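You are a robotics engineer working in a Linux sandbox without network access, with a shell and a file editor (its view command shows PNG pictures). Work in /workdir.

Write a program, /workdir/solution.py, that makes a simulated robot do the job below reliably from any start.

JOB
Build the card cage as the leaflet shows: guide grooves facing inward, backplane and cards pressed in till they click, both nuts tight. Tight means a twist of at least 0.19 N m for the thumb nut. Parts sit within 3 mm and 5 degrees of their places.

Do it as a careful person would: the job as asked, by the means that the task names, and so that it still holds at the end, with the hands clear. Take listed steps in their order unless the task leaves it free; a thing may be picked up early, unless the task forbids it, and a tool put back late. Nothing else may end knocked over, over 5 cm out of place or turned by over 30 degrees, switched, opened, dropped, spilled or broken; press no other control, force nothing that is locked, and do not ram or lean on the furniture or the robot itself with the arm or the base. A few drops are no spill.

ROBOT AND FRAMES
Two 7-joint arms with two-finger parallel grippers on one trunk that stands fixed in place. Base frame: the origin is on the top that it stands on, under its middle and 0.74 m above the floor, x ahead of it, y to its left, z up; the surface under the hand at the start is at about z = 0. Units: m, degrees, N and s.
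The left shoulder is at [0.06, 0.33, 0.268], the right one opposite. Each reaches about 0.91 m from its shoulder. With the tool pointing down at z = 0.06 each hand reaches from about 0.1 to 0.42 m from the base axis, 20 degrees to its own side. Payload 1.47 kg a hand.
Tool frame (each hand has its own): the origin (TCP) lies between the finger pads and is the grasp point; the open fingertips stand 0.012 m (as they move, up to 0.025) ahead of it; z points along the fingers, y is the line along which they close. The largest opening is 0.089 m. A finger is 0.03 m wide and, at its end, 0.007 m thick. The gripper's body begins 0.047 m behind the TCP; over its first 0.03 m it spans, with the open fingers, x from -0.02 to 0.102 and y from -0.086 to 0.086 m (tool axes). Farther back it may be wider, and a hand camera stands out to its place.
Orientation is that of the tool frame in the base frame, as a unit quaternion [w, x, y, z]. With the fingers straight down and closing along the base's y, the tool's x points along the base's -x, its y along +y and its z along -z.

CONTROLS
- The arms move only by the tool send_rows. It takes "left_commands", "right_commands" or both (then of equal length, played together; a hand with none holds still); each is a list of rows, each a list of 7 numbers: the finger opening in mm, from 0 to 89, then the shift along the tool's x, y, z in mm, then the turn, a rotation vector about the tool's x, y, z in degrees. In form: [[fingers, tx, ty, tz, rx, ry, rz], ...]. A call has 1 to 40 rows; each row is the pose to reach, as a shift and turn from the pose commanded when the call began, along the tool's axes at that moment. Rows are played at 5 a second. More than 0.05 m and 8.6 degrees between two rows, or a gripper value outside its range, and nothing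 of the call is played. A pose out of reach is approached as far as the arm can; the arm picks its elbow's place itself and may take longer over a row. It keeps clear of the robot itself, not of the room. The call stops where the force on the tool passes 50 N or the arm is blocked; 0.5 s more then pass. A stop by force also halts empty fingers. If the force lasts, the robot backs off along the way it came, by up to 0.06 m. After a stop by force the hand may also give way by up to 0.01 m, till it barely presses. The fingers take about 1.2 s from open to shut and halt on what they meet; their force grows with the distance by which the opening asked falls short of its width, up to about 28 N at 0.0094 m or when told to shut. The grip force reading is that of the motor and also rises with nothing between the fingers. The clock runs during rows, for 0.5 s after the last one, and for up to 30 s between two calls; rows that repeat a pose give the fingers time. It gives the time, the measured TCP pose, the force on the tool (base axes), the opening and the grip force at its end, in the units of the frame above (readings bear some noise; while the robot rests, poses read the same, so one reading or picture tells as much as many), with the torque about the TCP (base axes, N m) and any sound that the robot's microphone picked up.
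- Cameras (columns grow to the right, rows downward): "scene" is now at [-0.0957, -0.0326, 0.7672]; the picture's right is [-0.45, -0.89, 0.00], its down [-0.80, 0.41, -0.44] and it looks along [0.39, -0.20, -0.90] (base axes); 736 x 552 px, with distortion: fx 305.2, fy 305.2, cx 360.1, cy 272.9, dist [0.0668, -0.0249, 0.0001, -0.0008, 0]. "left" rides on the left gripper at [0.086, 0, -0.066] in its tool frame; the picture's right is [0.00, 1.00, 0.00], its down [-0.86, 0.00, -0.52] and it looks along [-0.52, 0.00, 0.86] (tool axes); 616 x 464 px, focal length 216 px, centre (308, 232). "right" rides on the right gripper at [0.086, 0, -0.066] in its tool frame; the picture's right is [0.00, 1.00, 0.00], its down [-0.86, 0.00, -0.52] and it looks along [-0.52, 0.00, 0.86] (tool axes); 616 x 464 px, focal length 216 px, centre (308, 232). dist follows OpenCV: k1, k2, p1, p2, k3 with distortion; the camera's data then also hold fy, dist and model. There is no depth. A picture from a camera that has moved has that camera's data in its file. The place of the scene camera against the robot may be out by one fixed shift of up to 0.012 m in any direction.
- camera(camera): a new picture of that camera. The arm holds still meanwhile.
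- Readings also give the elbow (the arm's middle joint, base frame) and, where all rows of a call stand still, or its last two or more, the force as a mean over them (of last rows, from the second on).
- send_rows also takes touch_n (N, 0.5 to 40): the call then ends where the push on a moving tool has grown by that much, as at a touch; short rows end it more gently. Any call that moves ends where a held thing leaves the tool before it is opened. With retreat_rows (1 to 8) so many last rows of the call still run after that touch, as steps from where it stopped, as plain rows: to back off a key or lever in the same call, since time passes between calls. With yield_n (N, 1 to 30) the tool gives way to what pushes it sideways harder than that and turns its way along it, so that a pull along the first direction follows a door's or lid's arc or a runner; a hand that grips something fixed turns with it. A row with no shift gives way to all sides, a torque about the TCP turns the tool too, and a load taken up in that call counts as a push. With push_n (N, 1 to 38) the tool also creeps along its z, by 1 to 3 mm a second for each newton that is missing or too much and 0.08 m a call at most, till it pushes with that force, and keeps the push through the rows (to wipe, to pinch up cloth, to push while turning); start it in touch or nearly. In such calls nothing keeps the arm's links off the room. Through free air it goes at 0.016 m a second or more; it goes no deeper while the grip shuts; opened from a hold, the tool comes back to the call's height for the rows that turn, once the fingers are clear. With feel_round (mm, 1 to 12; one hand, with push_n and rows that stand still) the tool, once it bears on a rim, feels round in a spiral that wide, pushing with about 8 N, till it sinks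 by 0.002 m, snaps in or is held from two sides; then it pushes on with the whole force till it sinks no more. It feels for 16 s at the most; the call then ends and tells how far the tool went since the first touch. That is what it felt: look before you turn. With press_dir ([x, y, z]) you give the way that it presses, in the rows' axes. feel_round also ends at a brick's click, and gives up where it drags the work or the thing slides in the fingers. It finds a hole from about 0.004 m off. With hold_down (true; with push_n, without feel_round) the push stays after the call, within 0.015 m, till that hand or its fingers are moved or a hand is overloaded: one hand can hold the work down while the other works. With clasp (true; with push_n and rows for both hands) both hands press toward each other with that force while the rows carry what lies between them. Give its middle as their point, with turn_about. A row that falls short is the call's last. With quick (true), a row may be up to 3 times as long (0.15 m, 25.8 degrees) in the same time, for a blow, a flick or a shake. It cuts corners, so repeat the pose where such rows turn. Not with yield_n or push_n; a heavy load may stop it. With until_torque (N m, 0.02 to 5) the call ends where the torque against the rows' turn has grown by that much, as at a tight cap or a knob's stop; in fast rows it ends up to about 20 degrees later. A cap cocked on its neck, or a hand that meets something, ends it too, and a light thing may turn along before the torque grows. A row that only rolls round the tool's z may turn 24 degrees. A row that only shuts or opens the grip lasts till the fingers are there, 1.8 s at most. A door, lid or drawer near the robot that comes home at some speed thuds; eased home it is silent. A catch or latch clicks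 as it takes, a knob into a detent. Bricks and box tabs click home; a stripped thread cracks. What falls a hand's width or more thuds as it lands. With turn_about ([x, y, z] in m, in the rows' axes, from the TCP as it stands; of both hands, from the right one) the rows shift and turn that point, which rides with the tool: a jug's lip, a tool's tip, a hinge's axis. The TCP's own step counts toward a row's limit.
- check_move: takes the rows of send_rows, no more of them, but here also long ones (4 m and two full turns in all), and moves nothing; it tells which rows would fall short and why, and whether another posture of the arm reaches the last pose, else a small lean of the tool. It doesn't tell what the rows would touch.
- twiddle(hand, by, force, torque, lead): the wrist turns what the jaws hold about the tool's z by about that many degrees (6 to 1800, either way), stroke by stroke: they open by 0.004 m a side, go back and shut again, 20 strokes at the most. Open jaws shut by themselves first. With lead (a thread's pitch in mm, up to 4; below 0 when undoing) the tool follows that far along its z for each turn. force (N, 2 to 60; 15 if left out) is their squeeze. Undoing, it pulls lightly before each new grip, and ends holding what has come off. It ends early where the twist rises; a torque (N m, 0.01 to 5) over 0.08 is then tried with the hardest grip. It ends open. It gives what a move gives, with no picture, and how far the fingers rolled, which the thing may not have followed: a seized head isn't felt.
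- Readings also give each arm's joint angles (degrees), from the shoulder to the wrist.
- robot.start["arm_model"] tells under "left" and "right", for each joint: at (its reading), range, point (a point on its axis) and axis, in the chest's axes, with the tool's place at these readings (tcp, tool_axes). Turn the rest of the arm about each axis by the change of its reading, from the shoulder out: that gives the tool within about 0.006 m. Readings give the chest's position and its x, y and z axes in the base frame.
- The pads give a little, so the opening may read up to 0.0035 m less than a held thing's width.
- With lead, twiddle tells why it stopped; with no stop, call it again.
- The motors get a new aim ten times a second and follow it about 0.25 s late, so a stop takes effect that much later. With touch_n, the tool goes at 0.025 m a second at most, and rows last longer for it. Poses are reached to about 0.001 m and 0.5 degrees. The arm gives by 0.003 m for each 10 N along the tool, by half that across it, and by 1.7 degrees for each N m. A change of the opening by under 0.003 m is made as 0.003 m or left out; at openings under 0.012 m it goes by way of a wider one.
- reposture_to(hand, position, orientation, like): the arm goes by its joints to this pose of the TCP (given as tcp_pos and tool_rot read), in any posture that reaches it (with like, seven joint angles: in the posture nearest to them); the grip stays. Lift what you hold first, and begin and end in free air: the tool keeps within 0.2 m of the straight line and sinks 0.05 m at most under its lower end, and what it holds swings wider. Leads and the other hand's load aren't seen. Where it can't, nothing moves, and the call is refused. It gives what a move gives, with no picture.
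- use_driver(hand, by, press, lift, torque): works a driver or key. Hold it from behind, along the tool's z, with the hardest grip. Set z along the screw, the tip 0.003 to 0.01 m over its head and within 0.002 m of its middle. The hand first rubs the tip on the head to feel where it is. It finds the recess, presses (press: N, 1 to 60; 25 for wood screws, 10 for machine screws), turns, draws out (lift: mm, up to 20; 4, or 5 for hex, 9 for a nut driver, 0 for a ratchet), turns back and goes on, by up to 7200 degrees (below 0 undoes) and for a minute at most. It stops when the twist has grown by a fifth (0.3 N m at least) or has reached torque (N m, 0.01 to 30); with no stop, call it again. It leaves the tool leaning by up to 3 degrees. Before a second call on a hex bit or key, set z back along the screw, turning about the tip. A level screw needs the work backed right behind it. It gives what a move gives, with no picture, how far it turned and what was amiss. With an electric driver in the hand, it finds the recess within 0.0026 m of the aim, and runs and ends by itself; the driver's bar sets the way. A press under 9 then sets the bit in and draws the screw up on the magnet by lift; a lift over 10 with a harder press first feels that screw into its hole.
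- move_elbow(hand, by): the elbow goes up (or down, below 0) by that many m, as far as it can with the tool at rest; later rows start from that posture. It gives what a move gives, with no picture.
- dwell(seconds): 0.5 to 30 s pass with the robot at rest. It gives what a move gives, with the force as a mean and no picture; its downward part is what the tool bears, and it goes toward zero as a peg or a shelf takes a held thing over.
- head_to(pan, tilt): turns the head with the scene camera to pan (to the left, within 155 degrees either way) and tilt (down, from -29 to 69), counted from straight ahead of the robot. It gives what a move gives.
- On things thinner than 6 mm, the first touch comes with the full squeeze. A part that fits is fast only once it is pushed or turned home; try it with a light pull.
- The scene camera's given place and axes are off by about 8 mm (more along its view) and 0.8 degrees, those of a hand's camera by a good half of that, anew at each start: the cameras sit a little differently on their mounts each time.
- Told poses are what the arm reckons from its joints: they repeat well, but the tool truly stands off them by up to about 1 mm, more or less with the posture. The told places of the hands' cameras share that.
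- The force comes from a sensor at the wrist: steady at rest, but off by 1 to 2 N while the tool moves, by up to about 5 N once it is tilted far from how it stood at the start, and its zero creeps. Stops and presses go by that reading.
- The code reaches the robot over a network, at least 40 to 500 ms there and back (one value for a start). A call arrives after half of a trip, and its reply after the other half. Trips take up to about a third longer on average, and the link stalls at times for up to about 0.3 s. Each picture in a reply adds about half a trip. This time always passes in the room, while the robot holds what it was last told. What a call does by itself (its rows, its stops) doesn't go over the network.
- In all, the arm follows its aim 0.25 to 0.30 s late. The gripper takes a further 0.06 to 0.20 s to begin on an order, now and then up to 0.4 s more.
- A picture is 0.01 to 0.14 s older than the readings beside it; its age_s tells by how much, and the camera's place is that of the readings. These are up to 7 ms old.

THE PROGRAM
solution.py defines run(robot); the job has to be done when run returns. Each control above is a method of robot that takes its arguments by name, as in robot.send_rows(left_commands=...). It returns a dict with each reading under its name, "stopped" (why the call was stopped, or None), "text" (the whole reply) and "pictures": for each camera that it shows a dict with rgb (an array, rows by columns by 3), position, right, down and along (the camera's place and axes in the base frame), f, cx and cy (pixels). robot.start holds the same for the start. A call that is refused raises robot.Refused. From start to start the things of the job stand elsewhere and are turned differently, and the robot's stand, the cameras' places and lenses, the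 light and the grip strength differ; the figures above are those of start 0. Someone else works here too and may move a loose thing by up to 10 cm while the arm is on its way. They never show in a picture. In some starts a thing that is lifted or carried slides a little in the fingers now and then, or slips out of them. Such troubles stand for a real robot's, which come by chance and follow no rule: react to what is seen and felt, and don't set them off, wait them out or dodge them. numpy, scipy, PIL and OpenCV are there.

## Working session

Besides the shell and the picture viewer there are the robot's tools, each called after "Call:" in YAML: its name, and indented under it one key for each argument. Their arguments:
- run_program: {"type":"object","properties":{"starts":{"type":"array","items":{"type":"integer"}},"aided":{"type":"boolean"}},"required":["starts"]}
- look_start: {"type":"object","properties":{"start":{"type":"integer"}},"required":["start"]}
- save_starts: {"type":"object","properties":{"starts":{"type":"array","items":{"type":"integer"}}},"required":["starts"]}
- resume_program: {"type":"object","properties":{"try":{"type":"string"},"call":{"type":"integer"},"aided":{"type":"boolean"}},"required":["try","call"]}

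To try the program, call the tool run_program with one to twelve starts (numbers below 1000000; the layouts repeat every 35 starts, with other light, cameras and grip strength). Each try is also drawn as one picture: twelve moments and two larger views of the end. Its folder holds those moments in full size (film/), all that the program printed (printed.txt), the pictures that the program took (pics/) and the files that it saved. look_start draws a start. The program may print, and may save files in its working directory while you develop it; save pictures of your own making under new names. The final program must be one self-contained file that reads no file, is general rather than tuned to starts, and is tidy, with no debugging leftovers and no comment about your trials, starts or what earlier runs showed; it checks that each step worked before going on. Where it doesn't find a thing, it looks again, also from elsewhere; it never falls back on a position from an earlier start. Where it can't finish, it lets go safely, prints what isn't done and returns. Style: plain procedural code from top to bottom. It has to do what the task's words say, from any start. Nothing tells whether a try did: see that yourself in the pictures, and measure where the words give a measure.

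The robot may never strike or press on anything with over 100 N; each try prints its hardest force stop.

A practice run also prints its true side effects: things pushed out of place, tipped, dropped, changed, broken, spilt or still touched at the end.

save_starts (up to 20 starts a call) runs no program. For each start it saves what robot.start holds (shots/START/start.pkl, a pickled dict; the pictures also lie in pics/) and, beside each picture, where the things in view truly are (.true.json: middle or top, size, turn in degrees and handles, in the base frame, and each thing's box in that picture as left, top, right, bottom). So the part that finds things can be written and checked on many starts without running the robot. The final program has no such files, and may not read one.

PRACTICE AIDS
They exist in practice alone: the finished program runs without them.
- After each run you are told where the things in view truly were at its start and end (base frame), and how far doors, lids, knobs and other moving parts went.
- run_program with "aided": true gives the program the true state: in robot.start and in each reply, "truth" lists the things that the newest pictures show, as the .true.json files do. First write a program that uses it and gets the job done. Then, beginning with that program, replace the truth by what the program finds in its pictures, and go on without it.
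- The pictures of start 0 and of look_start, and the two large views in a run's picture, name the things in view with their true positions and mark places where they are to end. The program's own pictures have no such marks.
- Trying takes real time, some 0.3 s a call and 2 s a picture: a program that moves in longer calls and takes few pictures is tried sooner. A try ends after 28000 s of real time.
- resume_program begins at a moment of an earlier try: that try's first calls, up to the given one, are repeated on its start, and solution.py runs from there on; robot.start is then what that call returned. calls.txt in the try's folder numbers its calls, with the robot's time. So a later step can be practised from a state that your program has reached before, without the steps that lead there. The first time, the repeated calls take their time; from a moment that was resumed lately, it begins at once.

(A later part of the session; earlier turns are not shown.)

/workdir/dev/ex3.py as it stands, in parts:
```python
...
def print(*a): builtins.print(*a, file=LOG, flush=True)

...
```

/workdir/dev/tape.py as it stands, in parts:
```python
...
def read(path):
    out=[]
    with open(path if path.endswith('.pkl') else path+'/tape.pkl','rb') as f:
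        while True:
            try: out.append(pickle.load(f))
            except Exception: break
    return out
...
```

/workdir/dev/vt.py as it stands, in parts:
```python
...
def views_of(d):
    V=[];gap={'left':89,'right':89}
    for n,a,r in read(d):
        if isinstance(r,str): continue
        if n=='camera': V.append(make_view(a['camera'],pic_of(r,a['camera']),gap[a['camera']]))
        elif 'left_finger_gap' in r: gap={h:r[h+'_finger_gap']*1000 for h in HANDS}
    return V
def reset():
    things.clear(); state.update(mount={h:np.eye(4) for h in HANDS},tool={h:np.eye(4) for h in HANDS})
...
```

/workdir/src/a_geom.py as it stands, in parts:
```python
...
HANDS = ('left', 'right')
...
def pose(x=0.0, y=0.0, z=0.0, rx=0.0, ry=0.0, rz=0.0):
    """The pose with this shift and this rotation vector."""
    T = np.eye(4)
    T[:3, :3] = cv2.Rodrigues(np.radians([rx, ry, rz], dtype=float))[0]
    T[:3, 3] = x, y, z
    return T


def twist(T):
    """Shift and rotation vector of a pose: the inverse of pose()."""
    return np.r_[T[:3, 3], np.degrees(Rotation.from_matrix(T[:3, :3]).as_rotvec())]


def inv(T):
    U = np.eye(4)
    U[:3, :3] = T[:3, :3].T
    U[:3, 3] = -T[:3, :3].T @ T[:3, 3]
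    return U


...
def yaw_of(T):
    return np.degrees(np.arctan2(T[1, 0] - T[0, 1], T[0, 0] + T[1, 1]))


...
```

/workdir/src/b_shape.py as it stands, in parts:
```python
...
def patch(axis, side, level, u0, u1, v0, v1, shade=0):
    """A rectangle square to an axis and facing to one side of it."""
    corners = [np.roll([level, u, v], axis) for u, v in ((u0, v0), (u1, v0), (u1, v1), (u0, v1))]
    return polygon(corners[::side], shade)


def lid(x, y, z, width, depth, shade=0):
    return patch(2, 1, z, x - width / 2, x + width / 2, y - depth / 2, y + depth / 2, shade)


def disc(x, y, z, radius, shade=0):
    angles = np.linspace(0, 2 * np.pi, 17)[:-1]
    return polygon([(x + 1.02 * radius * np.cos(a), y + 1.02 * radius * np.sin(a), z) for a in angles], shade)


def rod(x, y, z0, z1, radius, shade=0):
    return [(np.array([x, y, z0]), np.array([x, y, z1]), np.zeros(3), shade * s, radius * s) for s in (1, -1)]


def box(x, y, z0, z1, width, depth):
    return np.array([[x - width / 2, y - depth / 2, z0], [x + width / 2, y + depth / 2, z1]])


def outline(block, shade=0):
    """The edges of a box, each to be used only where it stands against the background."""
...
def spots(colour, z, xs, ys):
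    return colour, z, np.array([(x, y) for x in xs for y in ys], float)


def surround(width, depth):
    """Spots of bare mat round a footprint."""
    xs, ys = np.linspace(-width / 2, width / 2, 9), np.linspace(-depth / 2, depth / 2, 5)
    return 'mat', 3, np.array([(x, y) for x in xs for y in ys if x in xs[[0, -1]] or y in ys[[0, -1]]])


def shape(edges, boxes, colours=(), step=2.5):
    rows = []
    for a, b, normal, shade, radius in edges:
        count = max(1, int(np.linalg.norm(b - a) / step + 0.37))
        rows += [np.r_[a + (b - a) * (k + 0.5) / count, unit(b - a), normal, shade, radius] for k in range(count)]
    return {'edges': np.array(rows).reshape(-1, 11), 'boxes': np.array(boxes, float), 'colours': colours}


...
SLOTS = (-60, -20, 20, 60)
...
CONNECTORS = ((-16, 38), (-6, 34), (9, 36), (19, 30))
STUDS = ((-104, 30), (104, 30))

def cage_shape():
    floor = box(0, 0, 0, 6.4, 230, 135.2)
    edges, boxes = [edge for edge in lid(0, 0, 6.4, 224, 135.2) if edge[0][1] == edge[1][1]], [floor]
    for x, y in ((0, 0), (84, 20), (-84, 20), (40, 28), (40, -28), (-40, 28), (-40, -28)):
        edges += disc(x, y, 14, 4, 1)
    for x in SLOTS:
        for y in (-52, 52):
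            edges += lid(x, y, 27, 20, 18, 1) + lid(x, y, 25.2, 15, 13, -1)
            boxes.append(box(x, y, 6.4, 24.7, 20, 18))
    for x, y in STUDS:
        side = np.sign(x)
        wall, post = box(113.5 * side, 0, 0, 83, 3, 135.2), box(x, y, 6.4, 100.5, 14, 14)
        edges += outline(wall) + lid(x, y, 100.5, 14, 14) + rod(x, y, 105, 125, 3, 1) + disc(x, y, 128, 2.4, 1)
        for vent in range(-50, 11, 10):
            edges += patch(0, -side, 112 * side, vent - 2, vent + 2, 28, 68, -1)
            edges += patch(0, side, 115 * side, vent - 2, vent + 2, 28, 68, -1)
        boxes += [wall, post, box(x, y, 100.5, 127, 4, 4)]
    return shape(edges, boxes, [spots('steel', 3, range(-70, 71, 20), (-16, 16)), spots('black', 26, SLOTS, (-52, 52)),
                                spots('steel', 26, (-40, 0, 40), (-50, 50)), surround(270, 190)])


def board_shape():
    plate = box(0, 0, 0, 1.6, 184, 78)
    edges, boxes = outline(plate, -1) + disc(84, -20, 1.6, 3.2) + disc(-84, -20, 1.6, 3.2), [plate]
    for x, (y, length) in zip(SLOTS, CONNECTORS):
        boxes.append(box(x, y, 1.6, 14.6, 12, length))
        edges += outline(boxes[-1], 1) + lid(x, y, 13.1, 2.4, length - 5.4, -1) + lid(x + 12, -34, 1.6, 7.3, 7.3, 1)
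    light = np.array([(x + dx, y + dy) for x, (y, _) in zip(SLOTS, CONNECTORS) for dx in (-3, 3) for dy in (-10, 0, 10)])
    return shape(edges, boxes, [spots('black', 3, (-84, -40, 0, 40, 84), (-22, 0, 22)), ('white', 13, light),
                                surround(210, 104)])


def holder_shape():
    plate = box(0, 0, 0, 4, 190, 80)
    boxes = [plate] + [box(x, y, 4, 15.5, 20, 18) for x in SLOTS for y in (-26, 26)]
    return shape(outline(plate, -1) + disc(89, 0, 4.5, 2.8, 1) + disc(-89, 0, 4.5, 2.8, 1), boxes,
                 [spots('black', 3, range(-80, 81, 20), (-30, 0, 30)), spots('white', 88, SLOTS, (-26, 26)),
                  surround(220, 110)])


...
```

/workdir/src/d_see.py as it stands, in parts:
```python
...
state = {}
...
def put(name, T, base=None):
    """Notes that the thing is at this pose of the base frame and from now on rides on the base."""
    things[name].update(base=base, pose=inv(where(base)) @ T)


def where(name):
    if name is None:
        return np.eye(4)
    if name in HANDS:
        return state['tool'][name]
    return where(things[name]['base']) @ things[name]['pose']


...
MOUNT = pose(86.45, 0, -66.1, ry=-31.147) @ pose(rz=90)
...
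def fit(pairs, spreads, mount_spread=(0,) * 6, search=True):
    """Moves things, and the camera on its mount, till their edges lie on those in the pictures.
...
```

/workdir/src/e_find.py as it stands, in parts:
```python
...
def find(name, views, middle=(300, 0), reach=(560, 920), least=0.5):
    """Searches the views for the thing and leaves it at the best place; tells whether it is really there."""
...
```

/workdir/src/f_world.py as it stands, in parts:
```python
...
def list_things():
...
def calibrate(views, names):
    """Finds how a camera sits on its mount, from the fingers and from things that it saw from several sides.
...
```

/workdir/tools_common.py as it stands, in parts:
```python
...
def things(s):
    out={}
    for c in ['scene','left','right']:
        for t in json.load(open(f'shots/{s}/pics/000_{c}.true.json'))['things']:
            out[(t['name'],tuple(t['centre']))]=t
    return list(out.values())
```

```bash
cd /workdir && ls runs/012_start1 runs/012_start1/film | head -60; cat dev/tape.py; cat tools_common.py; grep -v '^  \[' runs/012_start1/log.txt | grep -v cand | cut -c1-170 | head -150
```

```text
runs/012_start1:
calls.txt
film
film.png
log.txt
pics
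printed.txt
snap_106.pkl
snap_131.pkl
snap_152.pkl
snap_181.pkl
snap_198.pkl
snap_227.pkl
snap_276.pkl
snap_297.pkl
snap_319.pkl
snap_34.pkl
snap_340.pkl
snap_361.pkl
snap_378.pkl
snap_406.pkl
snap_72.pkl
snap_89.pkl
solution.py
tape.pkl

runs/012_start1/film:
00_0s.png
01_27s.png
02_83s.png
03_107s.png
04_134s.png
05_188s.png
06_234s.png
07_325s.png
08_402s.png
09_504s.png
10_843s.png
11_914s.png
import pickle,cv2,numpy as np,glob,sys
sys.path.insert(0,'/workdir')
np.set_printoptions(precision=2,suppress=True,linewidth=200)
def read(path):
    out=[]
    with open(path if path.endswith('.pkl') else path+'/tape.pkl','rb') as f:
        while True:
            try: out.append(pickle.load(f))
            except Exception: break
    return out
def pic_of(r,h):
    p=dict(r['pictures'][h]); p['rgb']=cv2.imdecode(p['png'],1); return p
def src(*names,g=None):
    for n in names: exec(compile(open(glob.glob(f'/workdir/src/{n}_*.py')[0]).read(),n,'exec'),g)
import json,pickle,glob,numpy as np
def things(s):
    out={}
    for c in ['scene','left','right']:
        for t in json.load(open(f'shots/{s}/pics/000_{c}.true.json'))['things']:
            out[(t['name'],tuple(t['centre']))]=t
    return list(out.values())
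survey: missing [] mounts [array([-2.08,  0.71, -7.34,  0.37,  0.05,  0.17]), array([ 3.41, -0.08, -4.34, -0.13,  0.35,  0.28])]
==== backplane at call 34
PLAN backplane left 10 [ -20.     -6.     28.49 -127.28  127.28    0.  ] (252.8, 64.4) (261.4, -18.5)
   refit backplane 0.87 [ 0.46 -0.23  0.9  -0.13 -0.01 -0.06] TRUE-EST [-1.   0.7  1.3] yaw -0.2 tilt 0
   refit backplane 0.9 [ 0.29  0.17 -0.18 -0.    0.   -0.03] TRUE-EST [-1.3  0.6  1.5] yaw -0.2 tilt 0
   refit cage 0.84 [-0.18  0.82 -0.66  0.16 -0.03 -0.03] TRUE-EST [0.2 0.  0.8] yaw -0.3 tilt 0
   refit cage 0.87 [ 0.19  0.17  0.8   0.   -0.    0.01] TRUE-EST [-0.  -0.2  0. ] yaw -0.3 tilt 0
   load backplane 0.33 [ 0.64  0.    0.13 -0.04 -1.4   0.04] TRUE-EST [-0.1  0.2 -3.7] yaw -0.4 tilt 3
   let in backplane (0.0, 0.0) [-0.4   0.11  9.55  0.11 -0.02  0.04]
   refit cage 0.84 [-0.11 -0.25 -0.11 -0.    0.   -0.01] TRUE-EST [0.1 0.1 0.1] yaw -0.3 tilt 0
   load backplane 0.32 [-0.25  0.01  0.51  0.02 -0.79 -0.13] TRUE-EST [ 1.   0.5 -2.9] yaw -0.5 tilt 4
   let in backplane (0.0, 0.0) [ 0.39  0.01  6.65  0.34 -0.32 -0.38]
   refit cage 0.86 [ 0.06 -0.1   0.02  0.   -0.   -0.01] TRUE-EST [0.  0.2 0.1] yaw -0.3 tilt 0
   load backplane 0.3 [ 0.05 -0.06  0.64  0.04 -0.35  0.  ] TRUE-EST [ 0.3  0.1 -2.4] yaw -0.6 tilt 2
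   let in backplane (0.0, 1.0) [-0.04 -0.17  5.86 -0.38  0.17  0.43]
   refit cage 0.86 [-0.18  0.05  0.1  -0.    0.    0.02] TRUE-EST [0.2 0.1 0. ] yaw -0.3 tilt 0
   load backplane 0.29 [-0.07 -0.06  0.6   0.03 -0.64  0.08] TRUE-EST [ 0.5 -0.2 -1.3] yaw -0.1 tilt 1
   let in backplane (0.0, -1.0) [ 0.28  0.53  3.44  0.19 -0.12  0.02]
   refit cage 0.83 [ 0.19  0.03 -0.28 -0.    0.   -0.01] TRUE-EST [-0.   0.1  0.3] yaw -0.3 tilt 0
   rider backplane 0.82 [-0.06 -0.02 -0.9  -0.31 -0.1   0.16] TRUE-EST [0.1 0.1 1.7] yaw -0.5 tilt 0
==== guide 1 at call 72
PLAN guide 1 left 11 [  -0.     -0.     91.93 -127.28  127.28    0.  ] (307.5, 20.0) (195.0, -7.2)
   refit holder 0.93 [-0.35  0.59  0.24  0.09 -0.11 -0.12] 
   rider guide 1 0.96 [ 0.   -0.16 -0.02  0.06 -0.07  0.04] TRUE-EST [ 0.2 -0.6  2.2] yaw 0.1 tilt 0
   refit cage 0.83 [-0.   -0.2  -0.22  0.    0.    0.04] TRUE-EST [-0.   0.3  0.5] yaw -0.3 tilt 0
   refit cage 0.83 [ 0.12  0.12  0.33 -0.   -0.   -0.06] TRUE-EST [-0.1  0.2  0.2] yaw -0.3 tilt 0
   load guide 1 0.84 [-0.21 -0.03 -0.08 -0.04 -0.06  0.  ] TRUE-EST [0.3 0.6 2.5] yaw -0.4 tilt 0
   let in guide 1 (0.0, 0.0) [-0.4   0.12 -1.75 -0.02  0.27  0.12]
   refit cage 0.82 [-0.06 -0.13 -0.05  0.   -0.   -0.01] TRUE-EST [-0.1  0.3  0.2] yaw -0.3 tilt 0
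   rider guide 1 0.96 [-0.08 -0.64 -0.68  0.48  0.02 -0.01] TRUE-EST [0.6 0.7 0.9] yaw -0.3 tilt 0
==== guide 2 at call 89
PLAN guide 2 left 7 [  -0.     -0.     91.93 -127.28  127.28    0.  ] (322.7, 26.7) (235.1, -7.0)
   refit holder 0.89 [-0.15  0.51  0.11 -0.    0.   -0.  ] 
   rider guide 2 0.96 [ 0.01 -0.22 -0.02  0.08 -0.05  0.04] TRUE-EST [ 0.3 -0.9  2.1] yaw 0.1 tilt 0
   refit cage 0.82 [-0.27  0.07 -0.51 -0.    0.    0.02] TRUE-EST [0.2 0.3 0.7] yaw -0.3 tilt 0
   refit cage 0.83 [ 0.14  0.28  0.52  0.   -0.   -0.01] TRUE-EST [ 0.1 -0.   0.2] yaw -0.3 tilt 0
   load guide 2 0.87 [-0.11 -0.06 -0.06 -0.01  0.01  0.  ] TRUE-EST [ 0.4 -0.6  2.4] yaw -0.3 tilt 0
   let in guide 2 (0.0, 0.0) [-0.27  0.05 -1.99  0.12  0.02 -0.12]
   refit cage 0.82 [-0.12  0.16  0.01  0.   -0.    0.02] TRUE-EST [ 0.2 -0.2  0.2] yaw -0.3 tilt 0
   rider guide 2 0.99 [-0.19 -0.71 -0.54  0.5  -0.06 -0.06] TRUE-EST [0.2 0.2 0.7] yaw -0.2 tilt 0
==== guide 3 at call 106
PLAN guide 3 left 4 [  -0.     -0.     91.93 -127.28  127.28    0.  ] (342.0, 32.7) (274.8, -6.7)
   refit holder 0.9 [ 0.11 -0.09 -0.07  0.   -0.    0.09] 
   rider guide 3 0.99 [ 0.06 -0.13  0.    0.04 -0.04  0.06] TRUE-EST [ 0.2 -0.9  2.1] yaw -0.0 tilt 0
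   refit cage 0.82 [-0.02 -0.37 -0.45 -0.    0.   -0.02] TRUE-EST [0.2 0.2 0.7] yaw -0.3 tilt 0
   refit cage 0.82 [-0.14  0.05  0.26  0.    0.   -0.02] TRUE-EST [0.3 0.1 0.4] yaw -0.3 tilt 0
   load guide 3 0.9 [-0.18  0.03 -0.21 -0.11 -0.08  0.  ] TRUE-EST [ 0.6 -0.4  2.5] yaw -0.1 tilt 0
   let in guide 3 (0.0, 0.0) [-0.19  0.32 16.37  0.19  0.19 -0.11]
   refit cage 0.81 [ 0.2   0.06 -0.06 -0.   -0.   -0.01] TRUE-EST [0.1 0.1 0.5] yaw -0.3 tilt 0
   load guide 3 0.87 [ 0.   -0.04  0.02  0.02 -0.01 -0.  ] TRUE-EST [ 0.3 -0.5  2.4] yaw -0.1 tilt 0
   let in guide 3 (0.0, 0.0) [ 0.55 -0.13 16.26 -0.19 -0.09 -0.1 ]
   refit cage 0.82 [ 0.   -0.06  0.23  0.    0.    0.02] TRUE-EST [0.1 0.1 0.2] yaw -0.3 tilt 0
   load guide 3 0.88 [-0.01  0.01 -0.05 -0.03  0.01  0.  ] TRUE-EST [ 0.9 -0.   1.9] yaw -0.1 tilt 0
   let in guide 3 (0.0, 1.0) [-0.39 -0.43 -2.03 -0.12  0.03  0.29]
   refit cage 0.84 [ 0.14  0.03 -0.07 -0.   -0.   -0.  ] TRUE-EST [-0.   0.1  0.3] yaw -0.3 tilt 0
   rider guide 3 0.98 [-0.06 -0.44 -0.5   0.38  0.   -0.09] TRUE-EST [-0.1  1.1  0.8] yaw 0.8 tilt 0
==== guide 4 at call 131
PLAN guide 4 left 4 [  -0.     -0.     91.93 -127.28  127.28    0.  ] (365.3, 38.0) (315.0, -6.6)
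   refit holder 0.9 [-0.11 -0.28  0.12  0.    0.    0.08] 
   rider guide 4 0.91 [ 0.08 -0.2  -0.02  0.08 -0.03  0.06] TRUE-EST [ 0.3 -0.6  2. ] yaw -0.1 tilt 0
   refit cage 0.81 [-0.26 -0.14 -0.37  0.    0.   -0.09] TRUE-EST [0.2 0.2 0.7] yaw -0.2 tilt 0
   refit cage 0.78 [ 0.14  0.3   0.42 -0.    0.    0.1 ] TRUE-EST [ 0.1 -0.1  0.2] yaw -0.3 tilt 0
   load guide 4 0.89 [-0.3  -0.   -0.14 -0.1  -0.28  0.  ] TRUE-EST [0.5 0.1 1.4] yaw -0.3 tilt 0
   let in guide 4 (0.0, 0.0) [ 0.54 -0.13 16.15 -0.15  0.    0.03]
   refit cage 0.8 [-0.07 -0.12 -0.21 -0.    0.    0.01] TRUE-EST [0.2 0.1 0.5] yaw -0.3 tilt 0
   load guide 4 0.91 [-0.05 -0.02  0.02 -0.08 -0.04  0.  ] TRUE-EST [0.2 0.1 1.5] yaw -0.3 tilt 0
   let in guide 4 (0.0, 0.0) [-0.17  0.58 -1.46  0.23 -0.23  0.03]
   refit cage 0.8 [-0.05  0.11 -0.02 -0.   -0.   -0.01] TRUE-EST [ 0.2 -0.   0.5] yaw -0.3 tilt 0
   rider guide 4 0.97 [ 0.01 -0.49 -0.5   0.4  -0.02 -0.06] TRUE-EST [0.3 1.  1. ] yaw -0.2 tilt 0
==== guide 5 at call 152
PLAN guide 5 left 4 [  0.     0.    91.93 127.28 127.28  -0.  ] (407.6, 33.4) (333.0, -24.8)
   refit holder 0.91 [ 0.18  0.23  0.08  0.    0.   -0.04] 
   rider guide 5 0.94 [ 0.01  0.12  0.03 -0.02  0.04  0.01] TRUE-EST [-0.2  0.9  1.9] yaw -0.0 tilt 0
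   refit cage 0.78 [ 0.29 -0.06 -0.05  0.    0.    0.02] TRUE-EST [-0.1  0.   0.5] yaw -0.3 tilt 0
   refit cage 0.82 [-0.17 -0.1  -0.01 -0.   -0.   -0.07] TRUE-EST [0.1 0.1 0.5] yaw -0.2 tilt 0
   load guide 5 0.81 [-0.31 -0.19 -0.03  0.04 -0.15 -0.01] TRUE-EST [-0.7  0.7  2.5] yaw -0.3 tilt 0
   let in guide 5 (0.0, 0.0) [-0.15 -0.62 15.51 -0.22  0.03  0.1 ]
   refit cage 0.82 [-0.07  0.06  0.32  0.    0.    0.03] TRUE-EST [0.2 0.1 0.2] yaw -0.3 tilt 0
   load guide 5 0.88 [-0.11  0.01  0.04 -0.1  -0.01  0.  ] TRUE-EST [-0.3  0.6  2.5] yaw -0.2 tilt 0
   let in guide 5 (0.0, 0.0) [ 0.15  0.6  16.76  0.18 -0.29 -0.1 ]
   refit cage 0.84 [-0.01  0.13 -0.25 -0.   -0.   -0.04] TRUE-EST [ 0.2 -0.1  0.5] yaw -0.2 tilt 0
   load guide 5 0.84 [-0.08  0.   -0.01 -0.09  0.09  0.  ] TRUE-EST [-0.6  0.6  2.8] yaw -0.2 tilt 0
   let in guide 5 (0.0, 1.0) [ 0.41 -0.52 16.71  0.01  0.01 -0.05]
   refit cage 0.81 [-0.03 -0.17 -0.02  0.   -0.    0.01] TRUE-EST [0.2 0.1 0.5] yaw -0.2 tilt 0
   load guide 5 0.85 [-0.1  -0.   -0.05 -0.09  0.01 -0.  ] TRUE-EST [-0.2  0.8  2. ] yaw -0.2 tilt 0
   let in guide 5 (0.0, -1.0) [-0.45  0.67 -1.74  0.1   0.01 -0.06]
   refit cage 0.81 [ 0.1  -0.07  0.11 -0.    0.    0.07] TRUE-EST [0.1 0.2 0.4] yaw -0.3 tilt 0
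   rider guide 5 0.91 [-0.07  0.27 -0.35 -0.25 -0.04  0.01] TRUE-EST [-0.5 -0.4  0.7] yaw -0.3 tilt 0
==== guide 6 at call 181
PLAN guide 6 left 3 [  0.     0.    91.93 127.28 127.28  -0.  ] (387.0, 28.5) (295.7, -27.4)
   refit holder 0.91 [-0.15 -0.03 -0.35 -0.   -0.    0.  ] 
   rider guide 6 0.92 [ 0.02  0.14  0.03 -0.03 -0.01 -0.02] TRUE-EST [-0.3  0.8  2.3] yaw -0.0 tilt 0
   refit cage 0.78 [ 0.09 -0.21 -0.44  0.   -0.   -0.  ] TRUE-EST [0.  0.4 0.8] yaw -0.3 tilt 0
   refit cage 0.83 [ 0.19  0.38  0.64 -0.   -0.   -0.01] TRUE-EST [-0.2 -0.   0.2] yaw -0.3 tilt 0
   load guide 6 0.88 [-0.43 -0.22 -0.09  0.02 -0.31 -0.01] TRUE-EST [-0.6  0.4  2.4] yaw -0.4 tilt 0
   let in guide 6 (0.0, 0.0) [-0.2  -0.55 -2.06 -0.35  0.09  0.14]
   refit cage 0.82 [-0.39 -0.16 -0.18  0.    0.   -0.01] TRUE-EST [0.2 0.1 0.4] yaw -0.3 tilt 0
   rider guide 6 0.91 [-0.03  0.17 -0.51 -0.27  0.01  0.01] TRUE-EST [-0.5 -0.3  0.9] yaw -0.3 tilt 0
==== guide 7 at call 198
PLAN guide 7 left 4 [  0.     0.    91.93 127.28 127.28  -0.  ] (369.5, 23.1) (258.8, -30.6)
   refit holder 0.92 [-0.08  0.24  0.1   0.    0.    0.06] 
   rider guide 7 0.94 [ 0.01  0.08  0.03 -0.01  0.    0.01] TRUE-EST [-0.4  1.1  2.2] yaw -0.1 tilt 0
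   refit cage 0.78 [ 0.34  0.   -0.51  0.   -0.    0.02] TRUE-EST [-0.1  0.1  0.9] yaw -0.3 tilt 0
   refit cage 0.8 [-0.01 -0.02  0.56 -0.   -0.   -0.01] TRUE-EST [-0.1  0.2  0.3] yaw -0.3 tilt 0
   load guide 7 0.86 [-0.4  -0.05 -0.04 -0.09 -0.2   0.01] TRUE-EST [-0.1  0.7  1.9] yaw -0.4 tilt 0
   let in guide 7 (0.0, 0.0) [ 0.68 -0.13 15.61 -0.12  0.14  0.12]
   refit cage 0.8 [0.1  0.   0.   0.   0.   0.03] TRUE-EST [-0.2  0.2  0.3] yaw -0.3 tilt 0
   load guide 7 0.9 [-0.25 -0.09 -0.02 -0.05 -0.11  0.  ] TRUE-EST [-0.   0.6  2.1] yaw -0.4 tilt 0
   let in guide 7 (0.0, 0.0) [-0.12 -0.63 15.33  0.11 -0.38  0.09]
   refit cage 0.83 [-0.39 -0.06  0.04 -0.    0.    0.02] TRUE-EST [0.2 0.2 0.3] yaw -0.3 tilt 0
   load guide 7 0.86 [-0.09  0.04 -0.   -0.08  0.04  0.  ] TRUE-EST [-0.1  0.4  2.2] yaw -0.4 tilt 0
   let in guide 7 (0.0, 1.0) [ 0.1   1.09 17.92 -0.03  0.02  0.07]
   refit cage 0.82 [ 0.08  0.13  0.11 -0.   -0.   -0.02] TRUE-EST [0.1 0.1 0.2] yaw -0.3 tilt 0
   load guide 7 0.87 [-0.12  0.    0.03 -0.05  0.08  0.  ] TRUE-EST [-0.   0.5  2. ] yaw -0.1 tilt 0
   let in guide 7 (0.0, -1.0) [-0.16 -0.13 -2.21  0.13  0.06 -0.16]
   refit cage 0.81 [ 0.08  0.05 -0.08 -0.    0.    0.01] TRUE-EST [0.  0.  0.2] yaw -0.3 tilt 0
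   rider guide 7 0.96 [ 0.    0.11 -0.35 -0.18 -0.05  0.02] TRUE-EST [-0.1 -0.1  0.6] yaw -0.3 tilt 0
==== guide 8 at call 227
PLAN guide 8 left 7 [  0.     0.    91.93 127.28 127.28  -0.  ] (355.6, 17.1) (223.3, -34.9)
   refit holder 0.94 [ 0.03  0.11 -0.13 -0.   -0.   -0.05] 
   rider guide 8 0.94 [ 0.02  0.12  0.03 -0.02 -0.02  0.  ] TRUE-EST [-0.4  1.2  2.3] yaw -0.0 tilt 0
   refit cage 0.76 [-0.03 -0.18 -0.5   0.   -0.    0.02] TRUE-EST [0.1 0.2 0.7] yaw -0.3 tilt 0
   refit cage 0.78 [ 0.12  0.27  0.55 -0.   -0.   -0.03] TRUE-EST [-0.1 -0.   0.2] yaw -0.3 tilt 0
   load guide 8 0.85 [-0.31 -0.04 -0.03 -0.07 -0.08  0.  ] TRUE-EST [0.1 0.7 2.6] yaw -0.4 tilt 0
   let in guide 8 (0.0, 0.0) [ 0.15 -0.42 15.61 -0.22 -0.32  0.1 ]
   refit cage 0.75 [ 0.02 -0.14 -0.03  0.    0.   -0.02] TRUE-EST [-0.1  0.1  0.2] yaw -0.3 tilt 0
   load guide 8 0.82 [-0.11 -0.04 -0.07 -0.05  0.06  0.  ] TRUE-EST [-0.3  0.3  2.1] yaw -0.4 tilt 0
   let in guide 8 (0.0, 0.0) [-0.76  0.36 16.41  0.05  0.37  0.11]
   refit cage 0.76 [-0.06  0.02 -0.05 -0.   -0.    0.01] TRUE-EST [-0.   0.1  0.3] yaw -0.3 tilt 0
   load guide 8 0.91 [-0.11 -0.01  0.01 -0.09  0.07  0.  ] TRUE-EST [-0.4  0.3  2.6] yaw 0.1 tilt 0
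   let in guide 8 (0.0, 1.0) [ 0.8   0.14 17.06  0.38 -0.11 -0.47]
   refit cage 0.75 [ 0.01  0.08  0.25  0.    0.   -0.  ] TRUE-EST [-0. -0.  0.] yaw -0.3 tilt 0
   load guide 8 0.85 [-0.19 -0.01 -0.03 -0.03 -0.02 -0.  ] TRUE-EST [0.1 1.2 1.7] yaw -0.4 tilt 1
   let in guide 8 (0.0, -1.0) [-0.43 -0.28 15.75 -0.29 -0.01  0.1 ]
   refit cage 0.75 [ 0.07 -0.14 -0.12  0.    0.   -0.01] TRUE-EST [-0.1  0.1  0.1] yaw -0.3 tilt 0
   load guide 8 0.86 [-0.13  0.01  0.01 -0.05  0.07  0.  ] TRUE-EST [-0.1  1.   2.7] yaw -0.4 tilt 0
   let in guide 8 (1.0, 0.0) [-0.43  0.18 16.12  0.08  0.28  0.11]
   refit cage 0.75 [-0.18  0.03 -0.    0.   -0.    0.  ] TRUE-EST [0.1 0.1 0.1] yaw -0.3 tilt 0
   load guide 8 0.86 [-0.17 -0.04 -0.02 -0.06 -0.05  0.  ] TRUE-EST [0.  1.4 1.7] yaw -0.4 tilt 1
   let in guide 8 (-1.0, 0.0) [ 0.91 -0.25 15.22  0.06 -0.43  0.1 ]
   refit cage 0.76 [ 0.11 -0.13 -0.04 -0.    0.   -0.  ] TRUE-EST [-0.   0.2  0.2] yaw -0.3 tilt 0
   load guide 8 0.85 [-0.11 -0.06 -0.11  0.01 -0.14 -0.  ] TRUE-EST [-0.5  1.   2.3] yaw -0.3 tilt 1
   let in guide 8 (1.3, 1.3) [-0.    0.05 17.16 -0.12  0.22  0.02]
   refit cage 0.76 [-0.11  0.02  0.13 -0.   -0.    0.03] TRUE-EST [0.1 0.2 0. ] yaw -0.3 tilt 0
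   load guide 8 0.86 [-0.05  0.04 -0.04 -0.06  0.01  0.  ] TRUE-EST [-0.2  1.1  2.1] yaw -0.3 tilt 1
   let in guide 8 (-1.3, -1.3) [ 0.74  0.53 16.18  0.08 -0.31 -0.01]
   refit cage 0.74 [ 0.23  0.05 -0.02  0.    0.   -0.01] TRUE-EST [-0.1  0.2  0.1] yaw -0.3 tilt 0
   load guide 8 0.86 [-0.04 -0.   -0.02  0.    0.02  0.  ] TRUE-EST [0.2 0.7 1.7] yaw -0.3 tilt 1
   let in guide 8 (1.3, -1.3) [-1.    0.02 -1.39  0.22  0.34  0.08]
   refit cage 0.76 [-0.16 -0.07 -0.05 -0.   -0.   -0.03] TRUE-EST [0.  0.2 0.1] yaw -0.3 tilt 0
```

```bash
cd /workdir && python3 - <<'E'
import json
from tools_common import things
for t in things(1): print({k:v for k,v in t.items() if k!='box'})
E
cat dev/t_find.py; cat dev/survey0.py | head -50
```

```text
{'name': 'cage chassis', 'centre': [0.308, 0.248, 0.064], 'size': [0.23, 0.136, 0.128], 'yaw': -6.0, 'tilt': 0, 'foot_top_z': [0.0, 0.128]}
{'name': 'card guide', 'centre': [0.349, 0.555, 0.048], 'size': [0.014, 0.012, 0.088], 'yaw': 90.0, 'tilt': 0, 'foot_top_z': [0.004, 0.092]}
{'name': 'card guide', 'centre': [0.349, 0.515, 0.048], 'size': [0.014, 0.012, 0.088], 'yaw': 90.0, 'tilt': 0, 'foot_top_z': [0.004, 0.092]}
{'name': 'card guide', 'centre': [0.349, 0.475, 0.048], 'size': [0.014, 0.012, 0.088], 'yaw': 90.0, 'tilt': 0, 'foot_top_z': [0.004, 0.092]}
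{'name': 'card guide', 'centre': [0.349, 0.435, 0.048], 'size': [0.014, 0.012, 0.088], 'yaw': 90.0, 'tilt': 0, 'foot_top_z': [0.004, 0.092]}
{'name': 'card guide', 'centre': [0.401, 0.555, 0.048], 'size': [0.014, 0.012, 0.088], 'yaw': -90.0, 'tilt': 0, 'foot_top_z': [0.004, 0.092]}
{'name': 'card guide', 'centre': [0.401, 0.515, 0.048], 'size': [0.014, 0.012, 0.088], 'yaw': -90.0, 'tilt': 0, 'foot_top_z': [0.004, 0.092]}
{'name': 'card guide', 'centre': [0.401, 0.475, 0.048], 'size': [0.014, 0.012, 0.088], 'yaw': -90.0, 'tilt': 0, 'foot_top_z': [0.004, 0.092]}
{'name': 'card guide', 'centre': [0.401, 0.435, 0.048], 'size': [0.014, 0.012, 0.088], 'yaw': -90.0, 'tilt': 0, 'foot_top_z': [0.004, 0.092]}
{'name': 'hold-down bar', 'centre': [0.289, -0.246, 0.006], 'size': [0.228, 0.016, 0.012], 'yaw': 179.0, 'tilt': 0, 'foot_top_z': [0.0, 0.012]}
{'name': 'backplane', 'centre': [0.17, 0.558, 0.008], 'size': [0.184, 0.078, 0.015], 'yaw': -130.0, 'tilt': 0, 'foot_top_z': [0.0, 0.015]}
{'name': 'red card', 'centre': [0.345, -0.022, 0.053], 'size': [0.02, 0.108, 0.097], 'yaw': -90.0, 'tilt': 0, 'foot_top_z': [0.004, 0.101]}
{'name': 'green card', 'centre': [0.345, 0.066, 0.053], 'size': [0.02, 0.108, 0.097], 'yaw': -90.0, 'tilt': 0, 'foot_top_z': [0.004, 0.101]}
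{'name': 'blue card', 'centre': [0.345, -0.066, 0.053], 'size': [0.02, 0.108, 0.097], 'yaw': -90.0, 'tilt': 0, 'foot_top_z': [0.004, 0.101]}
{'name': 'yellow card', 'centre': [0.345, 0.022, 0.053], 'size': [0.02, 0.108, 0.097], 'yaw': -90.0, 'tilt': 0, 'foot_top_z': [0.004, 0.101]}
{'name': 'thumb nut', 'centre': [0.111, 0.012, 0.007], 'size': [0.025, 0.025, 0.014], 'yaw': 95.0, 'tilt': 0, 'foot_top_z': [0.0, 0.014]}
import sys; sys.path.insert(0,'/workdir/dev')
from vt import *
ims=[]; cal=pickle.load(open('dev/cal010.pkl','rb')); W={}
for d in sorted(glob.glob('runs/010_*')):
    s=int(d.split('start')[1])
    if len(sys.argv)>1 and str(s) not in sys.argv: continue
    V=views_of(d); reset(); tr=truth(s); t0=time.time(); list_things(); LOG.clear()
    q=[calibrate([v for v in V if v['hand']==h],[]) for h in HANDS]; out=[]
    N=[n for n in ['rack','holder','cage','backplane'] if find(n,V,least=0.3)]
    q+=[calibrate([v for v in V if v['hand']==h],N) for h in HANDS]
    for n in ['rack','holder','cage','backplane','leaflet','bar']+NUTS:
        k=len(LOG); ok=find(n,V); T=tr.get({'backplane':'board'}.get(n,n)); e=twist(inv(T)@where(n))[[0,1,5]] if T is not None else twist(where(n))[[0,1,5]]
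        if T is not None: e[2]=(e[2]+things[n]['symmetry']/2)%things[n]['symmetry']-things[n]['symmetry']/2
        out.append(f"{n[:4]}{'' if ok else ' NO'}{e.round().astype(int).tolist() if ok and (T is None or abs(e).max()>3) else ''} "+'/'.join(','.join(l.split()[-2:]).replace('0.','.') for l in LOG[k:k+3]))
    print(s,len(N),np.array(q),'|'.join(out),f'{time.time()-t0:.0f}s',[abs(twist(inv(cal[s][0][h])@state['mount'][h])).reshape(2,3).max(1).round(2).tolist() for h in HANDS])
    ims.append(cv2.resize(draw(clearest("leaflet",V,1)[0],["leaflet"])[::-1,::-1].copy(),None,fx=.6,fy=.6,interpolation=cv2.INTER_AREA))
    W[s]={n:where(n) for n in things}
pickle.dump(W,open('/tmp/W.pkl','wb'))
cv2.imwrite('/tmp/m.png',stack([ims[i:i+4] for i in range(0,len(ims),4)]))
MOUNT = pose(86.45, 0, -66.1, ry=-31.147) @ pose(rz=90)
state = {}
def call(name, **a):
    r = getattr(state['robot'], name)(**a)
    if name != 'camera': state['reply'] = r
    return r
def tool(hand):
    r = state['reply']; T = np.eye(4)
    T[:3, :3] = Rotation.from_quat(np.roll(r[hand + '_tool_rot'], -1)).as_matrix(); T[:3, 3] = np.array(r[hand + '_tcp_pos']) * 1000
    return T
def fly(hand, T):
    try:
        call('reposture_to', hand=hand, position=(T[:3, 3] / 1000).tolist(), orientation=np.roll(Rotation.from_matrix(T[:3, :3]).as_quat(), 1).tolist(), like=posture(hand, T).tolist())
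    except state['robot'].Refused as e:
        print('refused', hand, twist(T).round(), e)
    if state['reply']['stopped']: print(state['reply']['stopped'])
def run(robot):
    state.update(robot=robot, reply=robot.start)
    side = {'left': 1, 'right': -1}
    for hand in HANDS:
        T = tool(hand)
        if T[2, 3] < 320:
            n = int(np.ceil((330 - T[2, 3]) / 45))
            call('send_rows', **{hand + '_commands': [[89, 0, 0, (T[2, 3] - 330) * (k + 1) / n, 0, 0, 0] for k in range(n)]})
    def park(hand):
        fly(hand, upright(hand, 210, bearing(hand, tool(hand))[1], 330)); fly(hand, upright(hand, 210, 105 * side[hand], 330)); fly(hand, upright(hand, 380, 105 * side[hand], 300))
    park('right')
    for hand in HANDS:
        if hand == 'right': fly(hand, upright(hand, 210, 105 * side[hand], 330))
        fly(hand, upright(hand, 210, bearing(hand, tool(hand))[1] if hand == 'left' else -37 * side[hand], 330))
        for roll in range(-150, 151, 60):
            fly(hand, upright(hand, 300, -37 * side[hand], 330, roll)); call('camera', camera=hand)
        if hand == 'left': park(hand)
```

View /workdir/runs/012_start1/film.png

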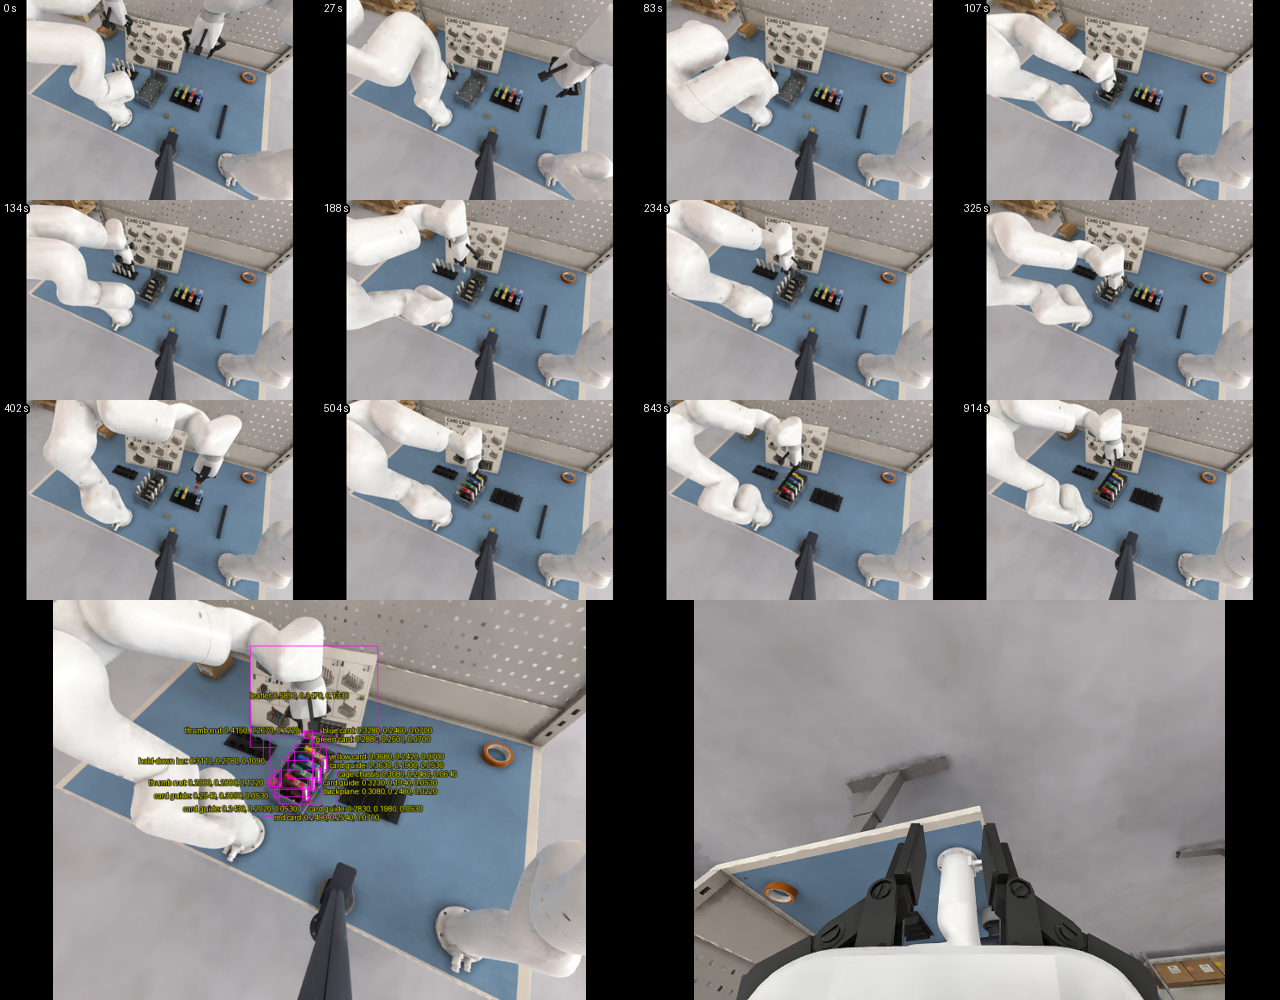

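```bash
cd /workdir && cp -r src src_v1 && python3 - <<'E'
import re
p='src/b_shape.py'; s=open(p).read()
old=s[s.index('def cage_shape():'):s.index('def holder_shape():')]
new='''def cage_shape():
    floor = box(0, 0, 0, 6.4, 230, 135.2)
    edges, boxes = [edge for edge in lid(0, 0, 6.4, 224, 135.2) if edge[0][1] == edge[1][1]], [floor]
    for x, y in ((0, 0), (84, 20), (-84, 20), (40, 28), (40, -28), (-40, 28), (-40, -28)):
        edges += disc(x, y, 14, 4, 1)
    for x in SLOTS:
        for y in (-52, 52):
            edges += lid(x, y, 28.5, 20, 18, 1) + lid(x, y, 27, 15, 13, -1)
            boxes.append(box(x, y, 6.4, 26.5, 20, 18))
    for x, y in STUDS:
        side = np.sign(x)
        wall, post = box(113.6 * side, 0, 0, 82.5, 2.8, 135.2), box(x, y, 6.4, 101.3, 14, 14)
        edges += outline(wall) + lid(x, y, 101.3, 14, 14) + rod(x, y, 105, 125, 3, 1) + disc(x, y, 128, 2.4, 1)
        for vent in range(-50, 11, 10):
            edges += patch(0, -side, 112.2 * side, vent - 2, vent + 2, 29.5, 69, -1)
            edges += patch(0, side, 115 * side, vent - 2, vent + 2, 29.5, 69, -1)
        boxes += [wall, post, box(x, y, 101.3, 127, 4, 4)]
    return shape(edges, boxes, [spots('steel', 3, range(-70, 71, 20), (-16, 16)), spots('black', 26, SLOTS, (-52, 52)),
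                                spots('steel', 26, (-40, 0, 40), (-50, 50)), surround(270, 190)])


def board_shape():
    plate = box(0, 0, 0, 2, 184, 78)
    edges, boxes = outline(plate, -1) + disc(84, -20, 2, 3.2) + disc(-84, -20, 2, 3.2), [plate]
    for x, (y, length) in zip(SLOTS, CONNECTORS):
        boxes.append(box(x, y, 2, 15.3, 12, length))
        edges += outline(boxes[-1], 1) + lid(x, y, 13.8, 2.4, length - 5.4, -1) + lid(x + 12, -34, 2.4, 7.3, 7.3, 1)
    light = np.array([(x + dx, y + dy) for x, (y, _) in zip(SLOTS, CONNECTORS) for dx in (-3, 3) for dy in (-10, 0, 10)])
    return shape(edges, boxes, [spots('black', 3, (-84, -40, 0, 40, 84), (-22, 0, 22)), ('white', 13, light),
                                surround(210, 104)])


'''
open(p,'w').write(s.replace(old,new))
E
cat > dev/t_fing.py <<'E'
# mounts from things alone (z=0 fixed), then the finger edges' residuals
import sys; sys.path.insert(0,'/workdir/dev')
from vt import *
from collections import defaultdict
out=[]
for d in sorted(glob.glob('runs/010_*'))+sorted(glob.glob('runs/012_*')):
    V=views_of(d)[:12]; reset(); list_things()
    for h in HANDS: calibrate([v for v in V if v['hand']==h],[])
    N=[n for n in ['rack','holder','cage','backplane'] if find(n,V,least=0.3)]
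    for h in HANDS:
        W=[v for v in V if v['hand']==h]; calibrate(W,N); M0=state['mount'][h].copy()
        for n in N: T=where(n); put(n,pose(*T[:2,3],0,rz=yaw_of(T)))
        for _ in range(4): m=fit([(n,v) for n in N for v in W],{n:(3,3,0,0,0,1.5) for n in N},(6,6,6,.5,.5,.5),search=False)
        M=state['mount'][h]; print(d[5:],h,len(N),round(m,2),twist(MOUNT@M@inv(M0)@inv(MOUNT)),flush=True)
        out.append((d,h,M.copy(),M0,np.max([v['rgb'] for v in W],0),{k:v for k,v in W[0].items() if k not in('rgb','slopes','tones')}))
pickle.dump(out,open('/tmp/fing.pkl','wb'))
E
time python3 dev/t_fing.py
```

```text
010_start0 left 4 0.69 [ 0.31 -0.02 -3.7  -0.   -0.04  0.04]
010_start0 right 4 0.78 [ 0.3   0.04 -0.53  0.01 -0.06 -0.07]
010_start13 left 4 0.83 [ 0.14  0.03 -1.95  0.01 -0.02 -0.02]
010_start13 right 4 0.71 [ 0.38  0.    0.65 -0.   -0.07 -0.  ]
010_start14 left 4 0.79 [ 0.28  0.05 -1.95  0.   -0.04  0.01]
010_start14 right 4 0.71 [ 0.42 -0.02  0.08 -0.   -0.06  0.01]
010_start15 left 4 0.73 [ 0.26 -0.   -1.94  0.   -0.04 -0.01]
010_start15 right 4 0.74 [ 0.28 -0.13 -0.08 -0.02 -0.05 -0.01]
010_start17 left 4 0.76 [ 0.3   0.2  -2.21  0.03 -0.05 -0.23]
010_start17 right 4 0.69 [ 0.43 -0.05 -0.03 -0.01 -0.08  0.01]
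010_start2 left 4 0.76 [ 0.34 -0.06 -3.16 -0.   -0.04 -0.02]
010_start2 right 4 0.82 [ 0.27  0.24 -0.99  0.04 -0.04  0.02]
010_start23 left 4 0.81 [ 0.29  0.   -2.28 -0.   -0.06 -0.07]
010_start23 right 4 0.76 [ 0.24  0.13 -0.67  0.02 -0.03  0.  ]
010_start26 left 4 0.76 [ 0.06 -0.03 -1.96 -0.   -0.01 -0.07]
010_start26 right 4 0.72 [ 0.24  0.14 -0.36  0.02 -0.03 -0.14]
010_start30 left 4 0.66 [ 0.21 -0.04 -2.82 -0.01 -0.02  0.02]
010_start30 right 4 0.81 [ 0.18  0.04  0.25  0.01 -0.04  0.09]
010_start31 left 4 0.67 [-0.01  0.03 -2.68  0.    0.01  0.01]
010_start31 right 4 0.81 [ 0.19  0.    0.09  0.   -0.02  0.05]
010_start6 left 4 0.72 [ 0.12 -0.06 -2.88 -0.01 -0.01 -0.05]
010_start6 right 4 0.78 [ 0.44  0.15 -0.2   0.03 -0.08 -0.13]
010_start8 left 4 0.74 [ 0.16 -0.15 -0.98 -0.01 -0.02  0.01]
010_start8 right 4 0.8 [ 0.5   0.01 -0.43  0.   -0.09 -0.09]
012_start1 left 4 0.83 [ 0.23 -0.09 -1.64 -0.01 -0.04  0.21]
012_start1 right 4 0.62 [ 0.44 -0.06 -0.88 -0.02 -0.08 -0.02]
012_start3 left 4 0.71 [ 0.5  -0.06 -2.98 -0.01 -0.07  0.05]
012_start3 right 4 0.83 [ 0.19 -0.02  0.62 -0.01 -0.04 -0.07]
012_start6 left 4 0.73 [ 0.08  0.04 -2.98  0.   -0.01 -0.05]
012_start6 right 4 0.78 [ 0.31  0.17 -0.35  0.03 -0.06  0.01]
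012_start9 left 4 0.74 [ 0.07 -0.04 -2.33 -0.01 -0.   -0.14]
012_start9 right 4 0.72 [ 0.6   0.06 -0.22  0.01 -0.11 -0.  ]
real	3m19.381s
user	5m41.198s
sys	0m3.448s
```

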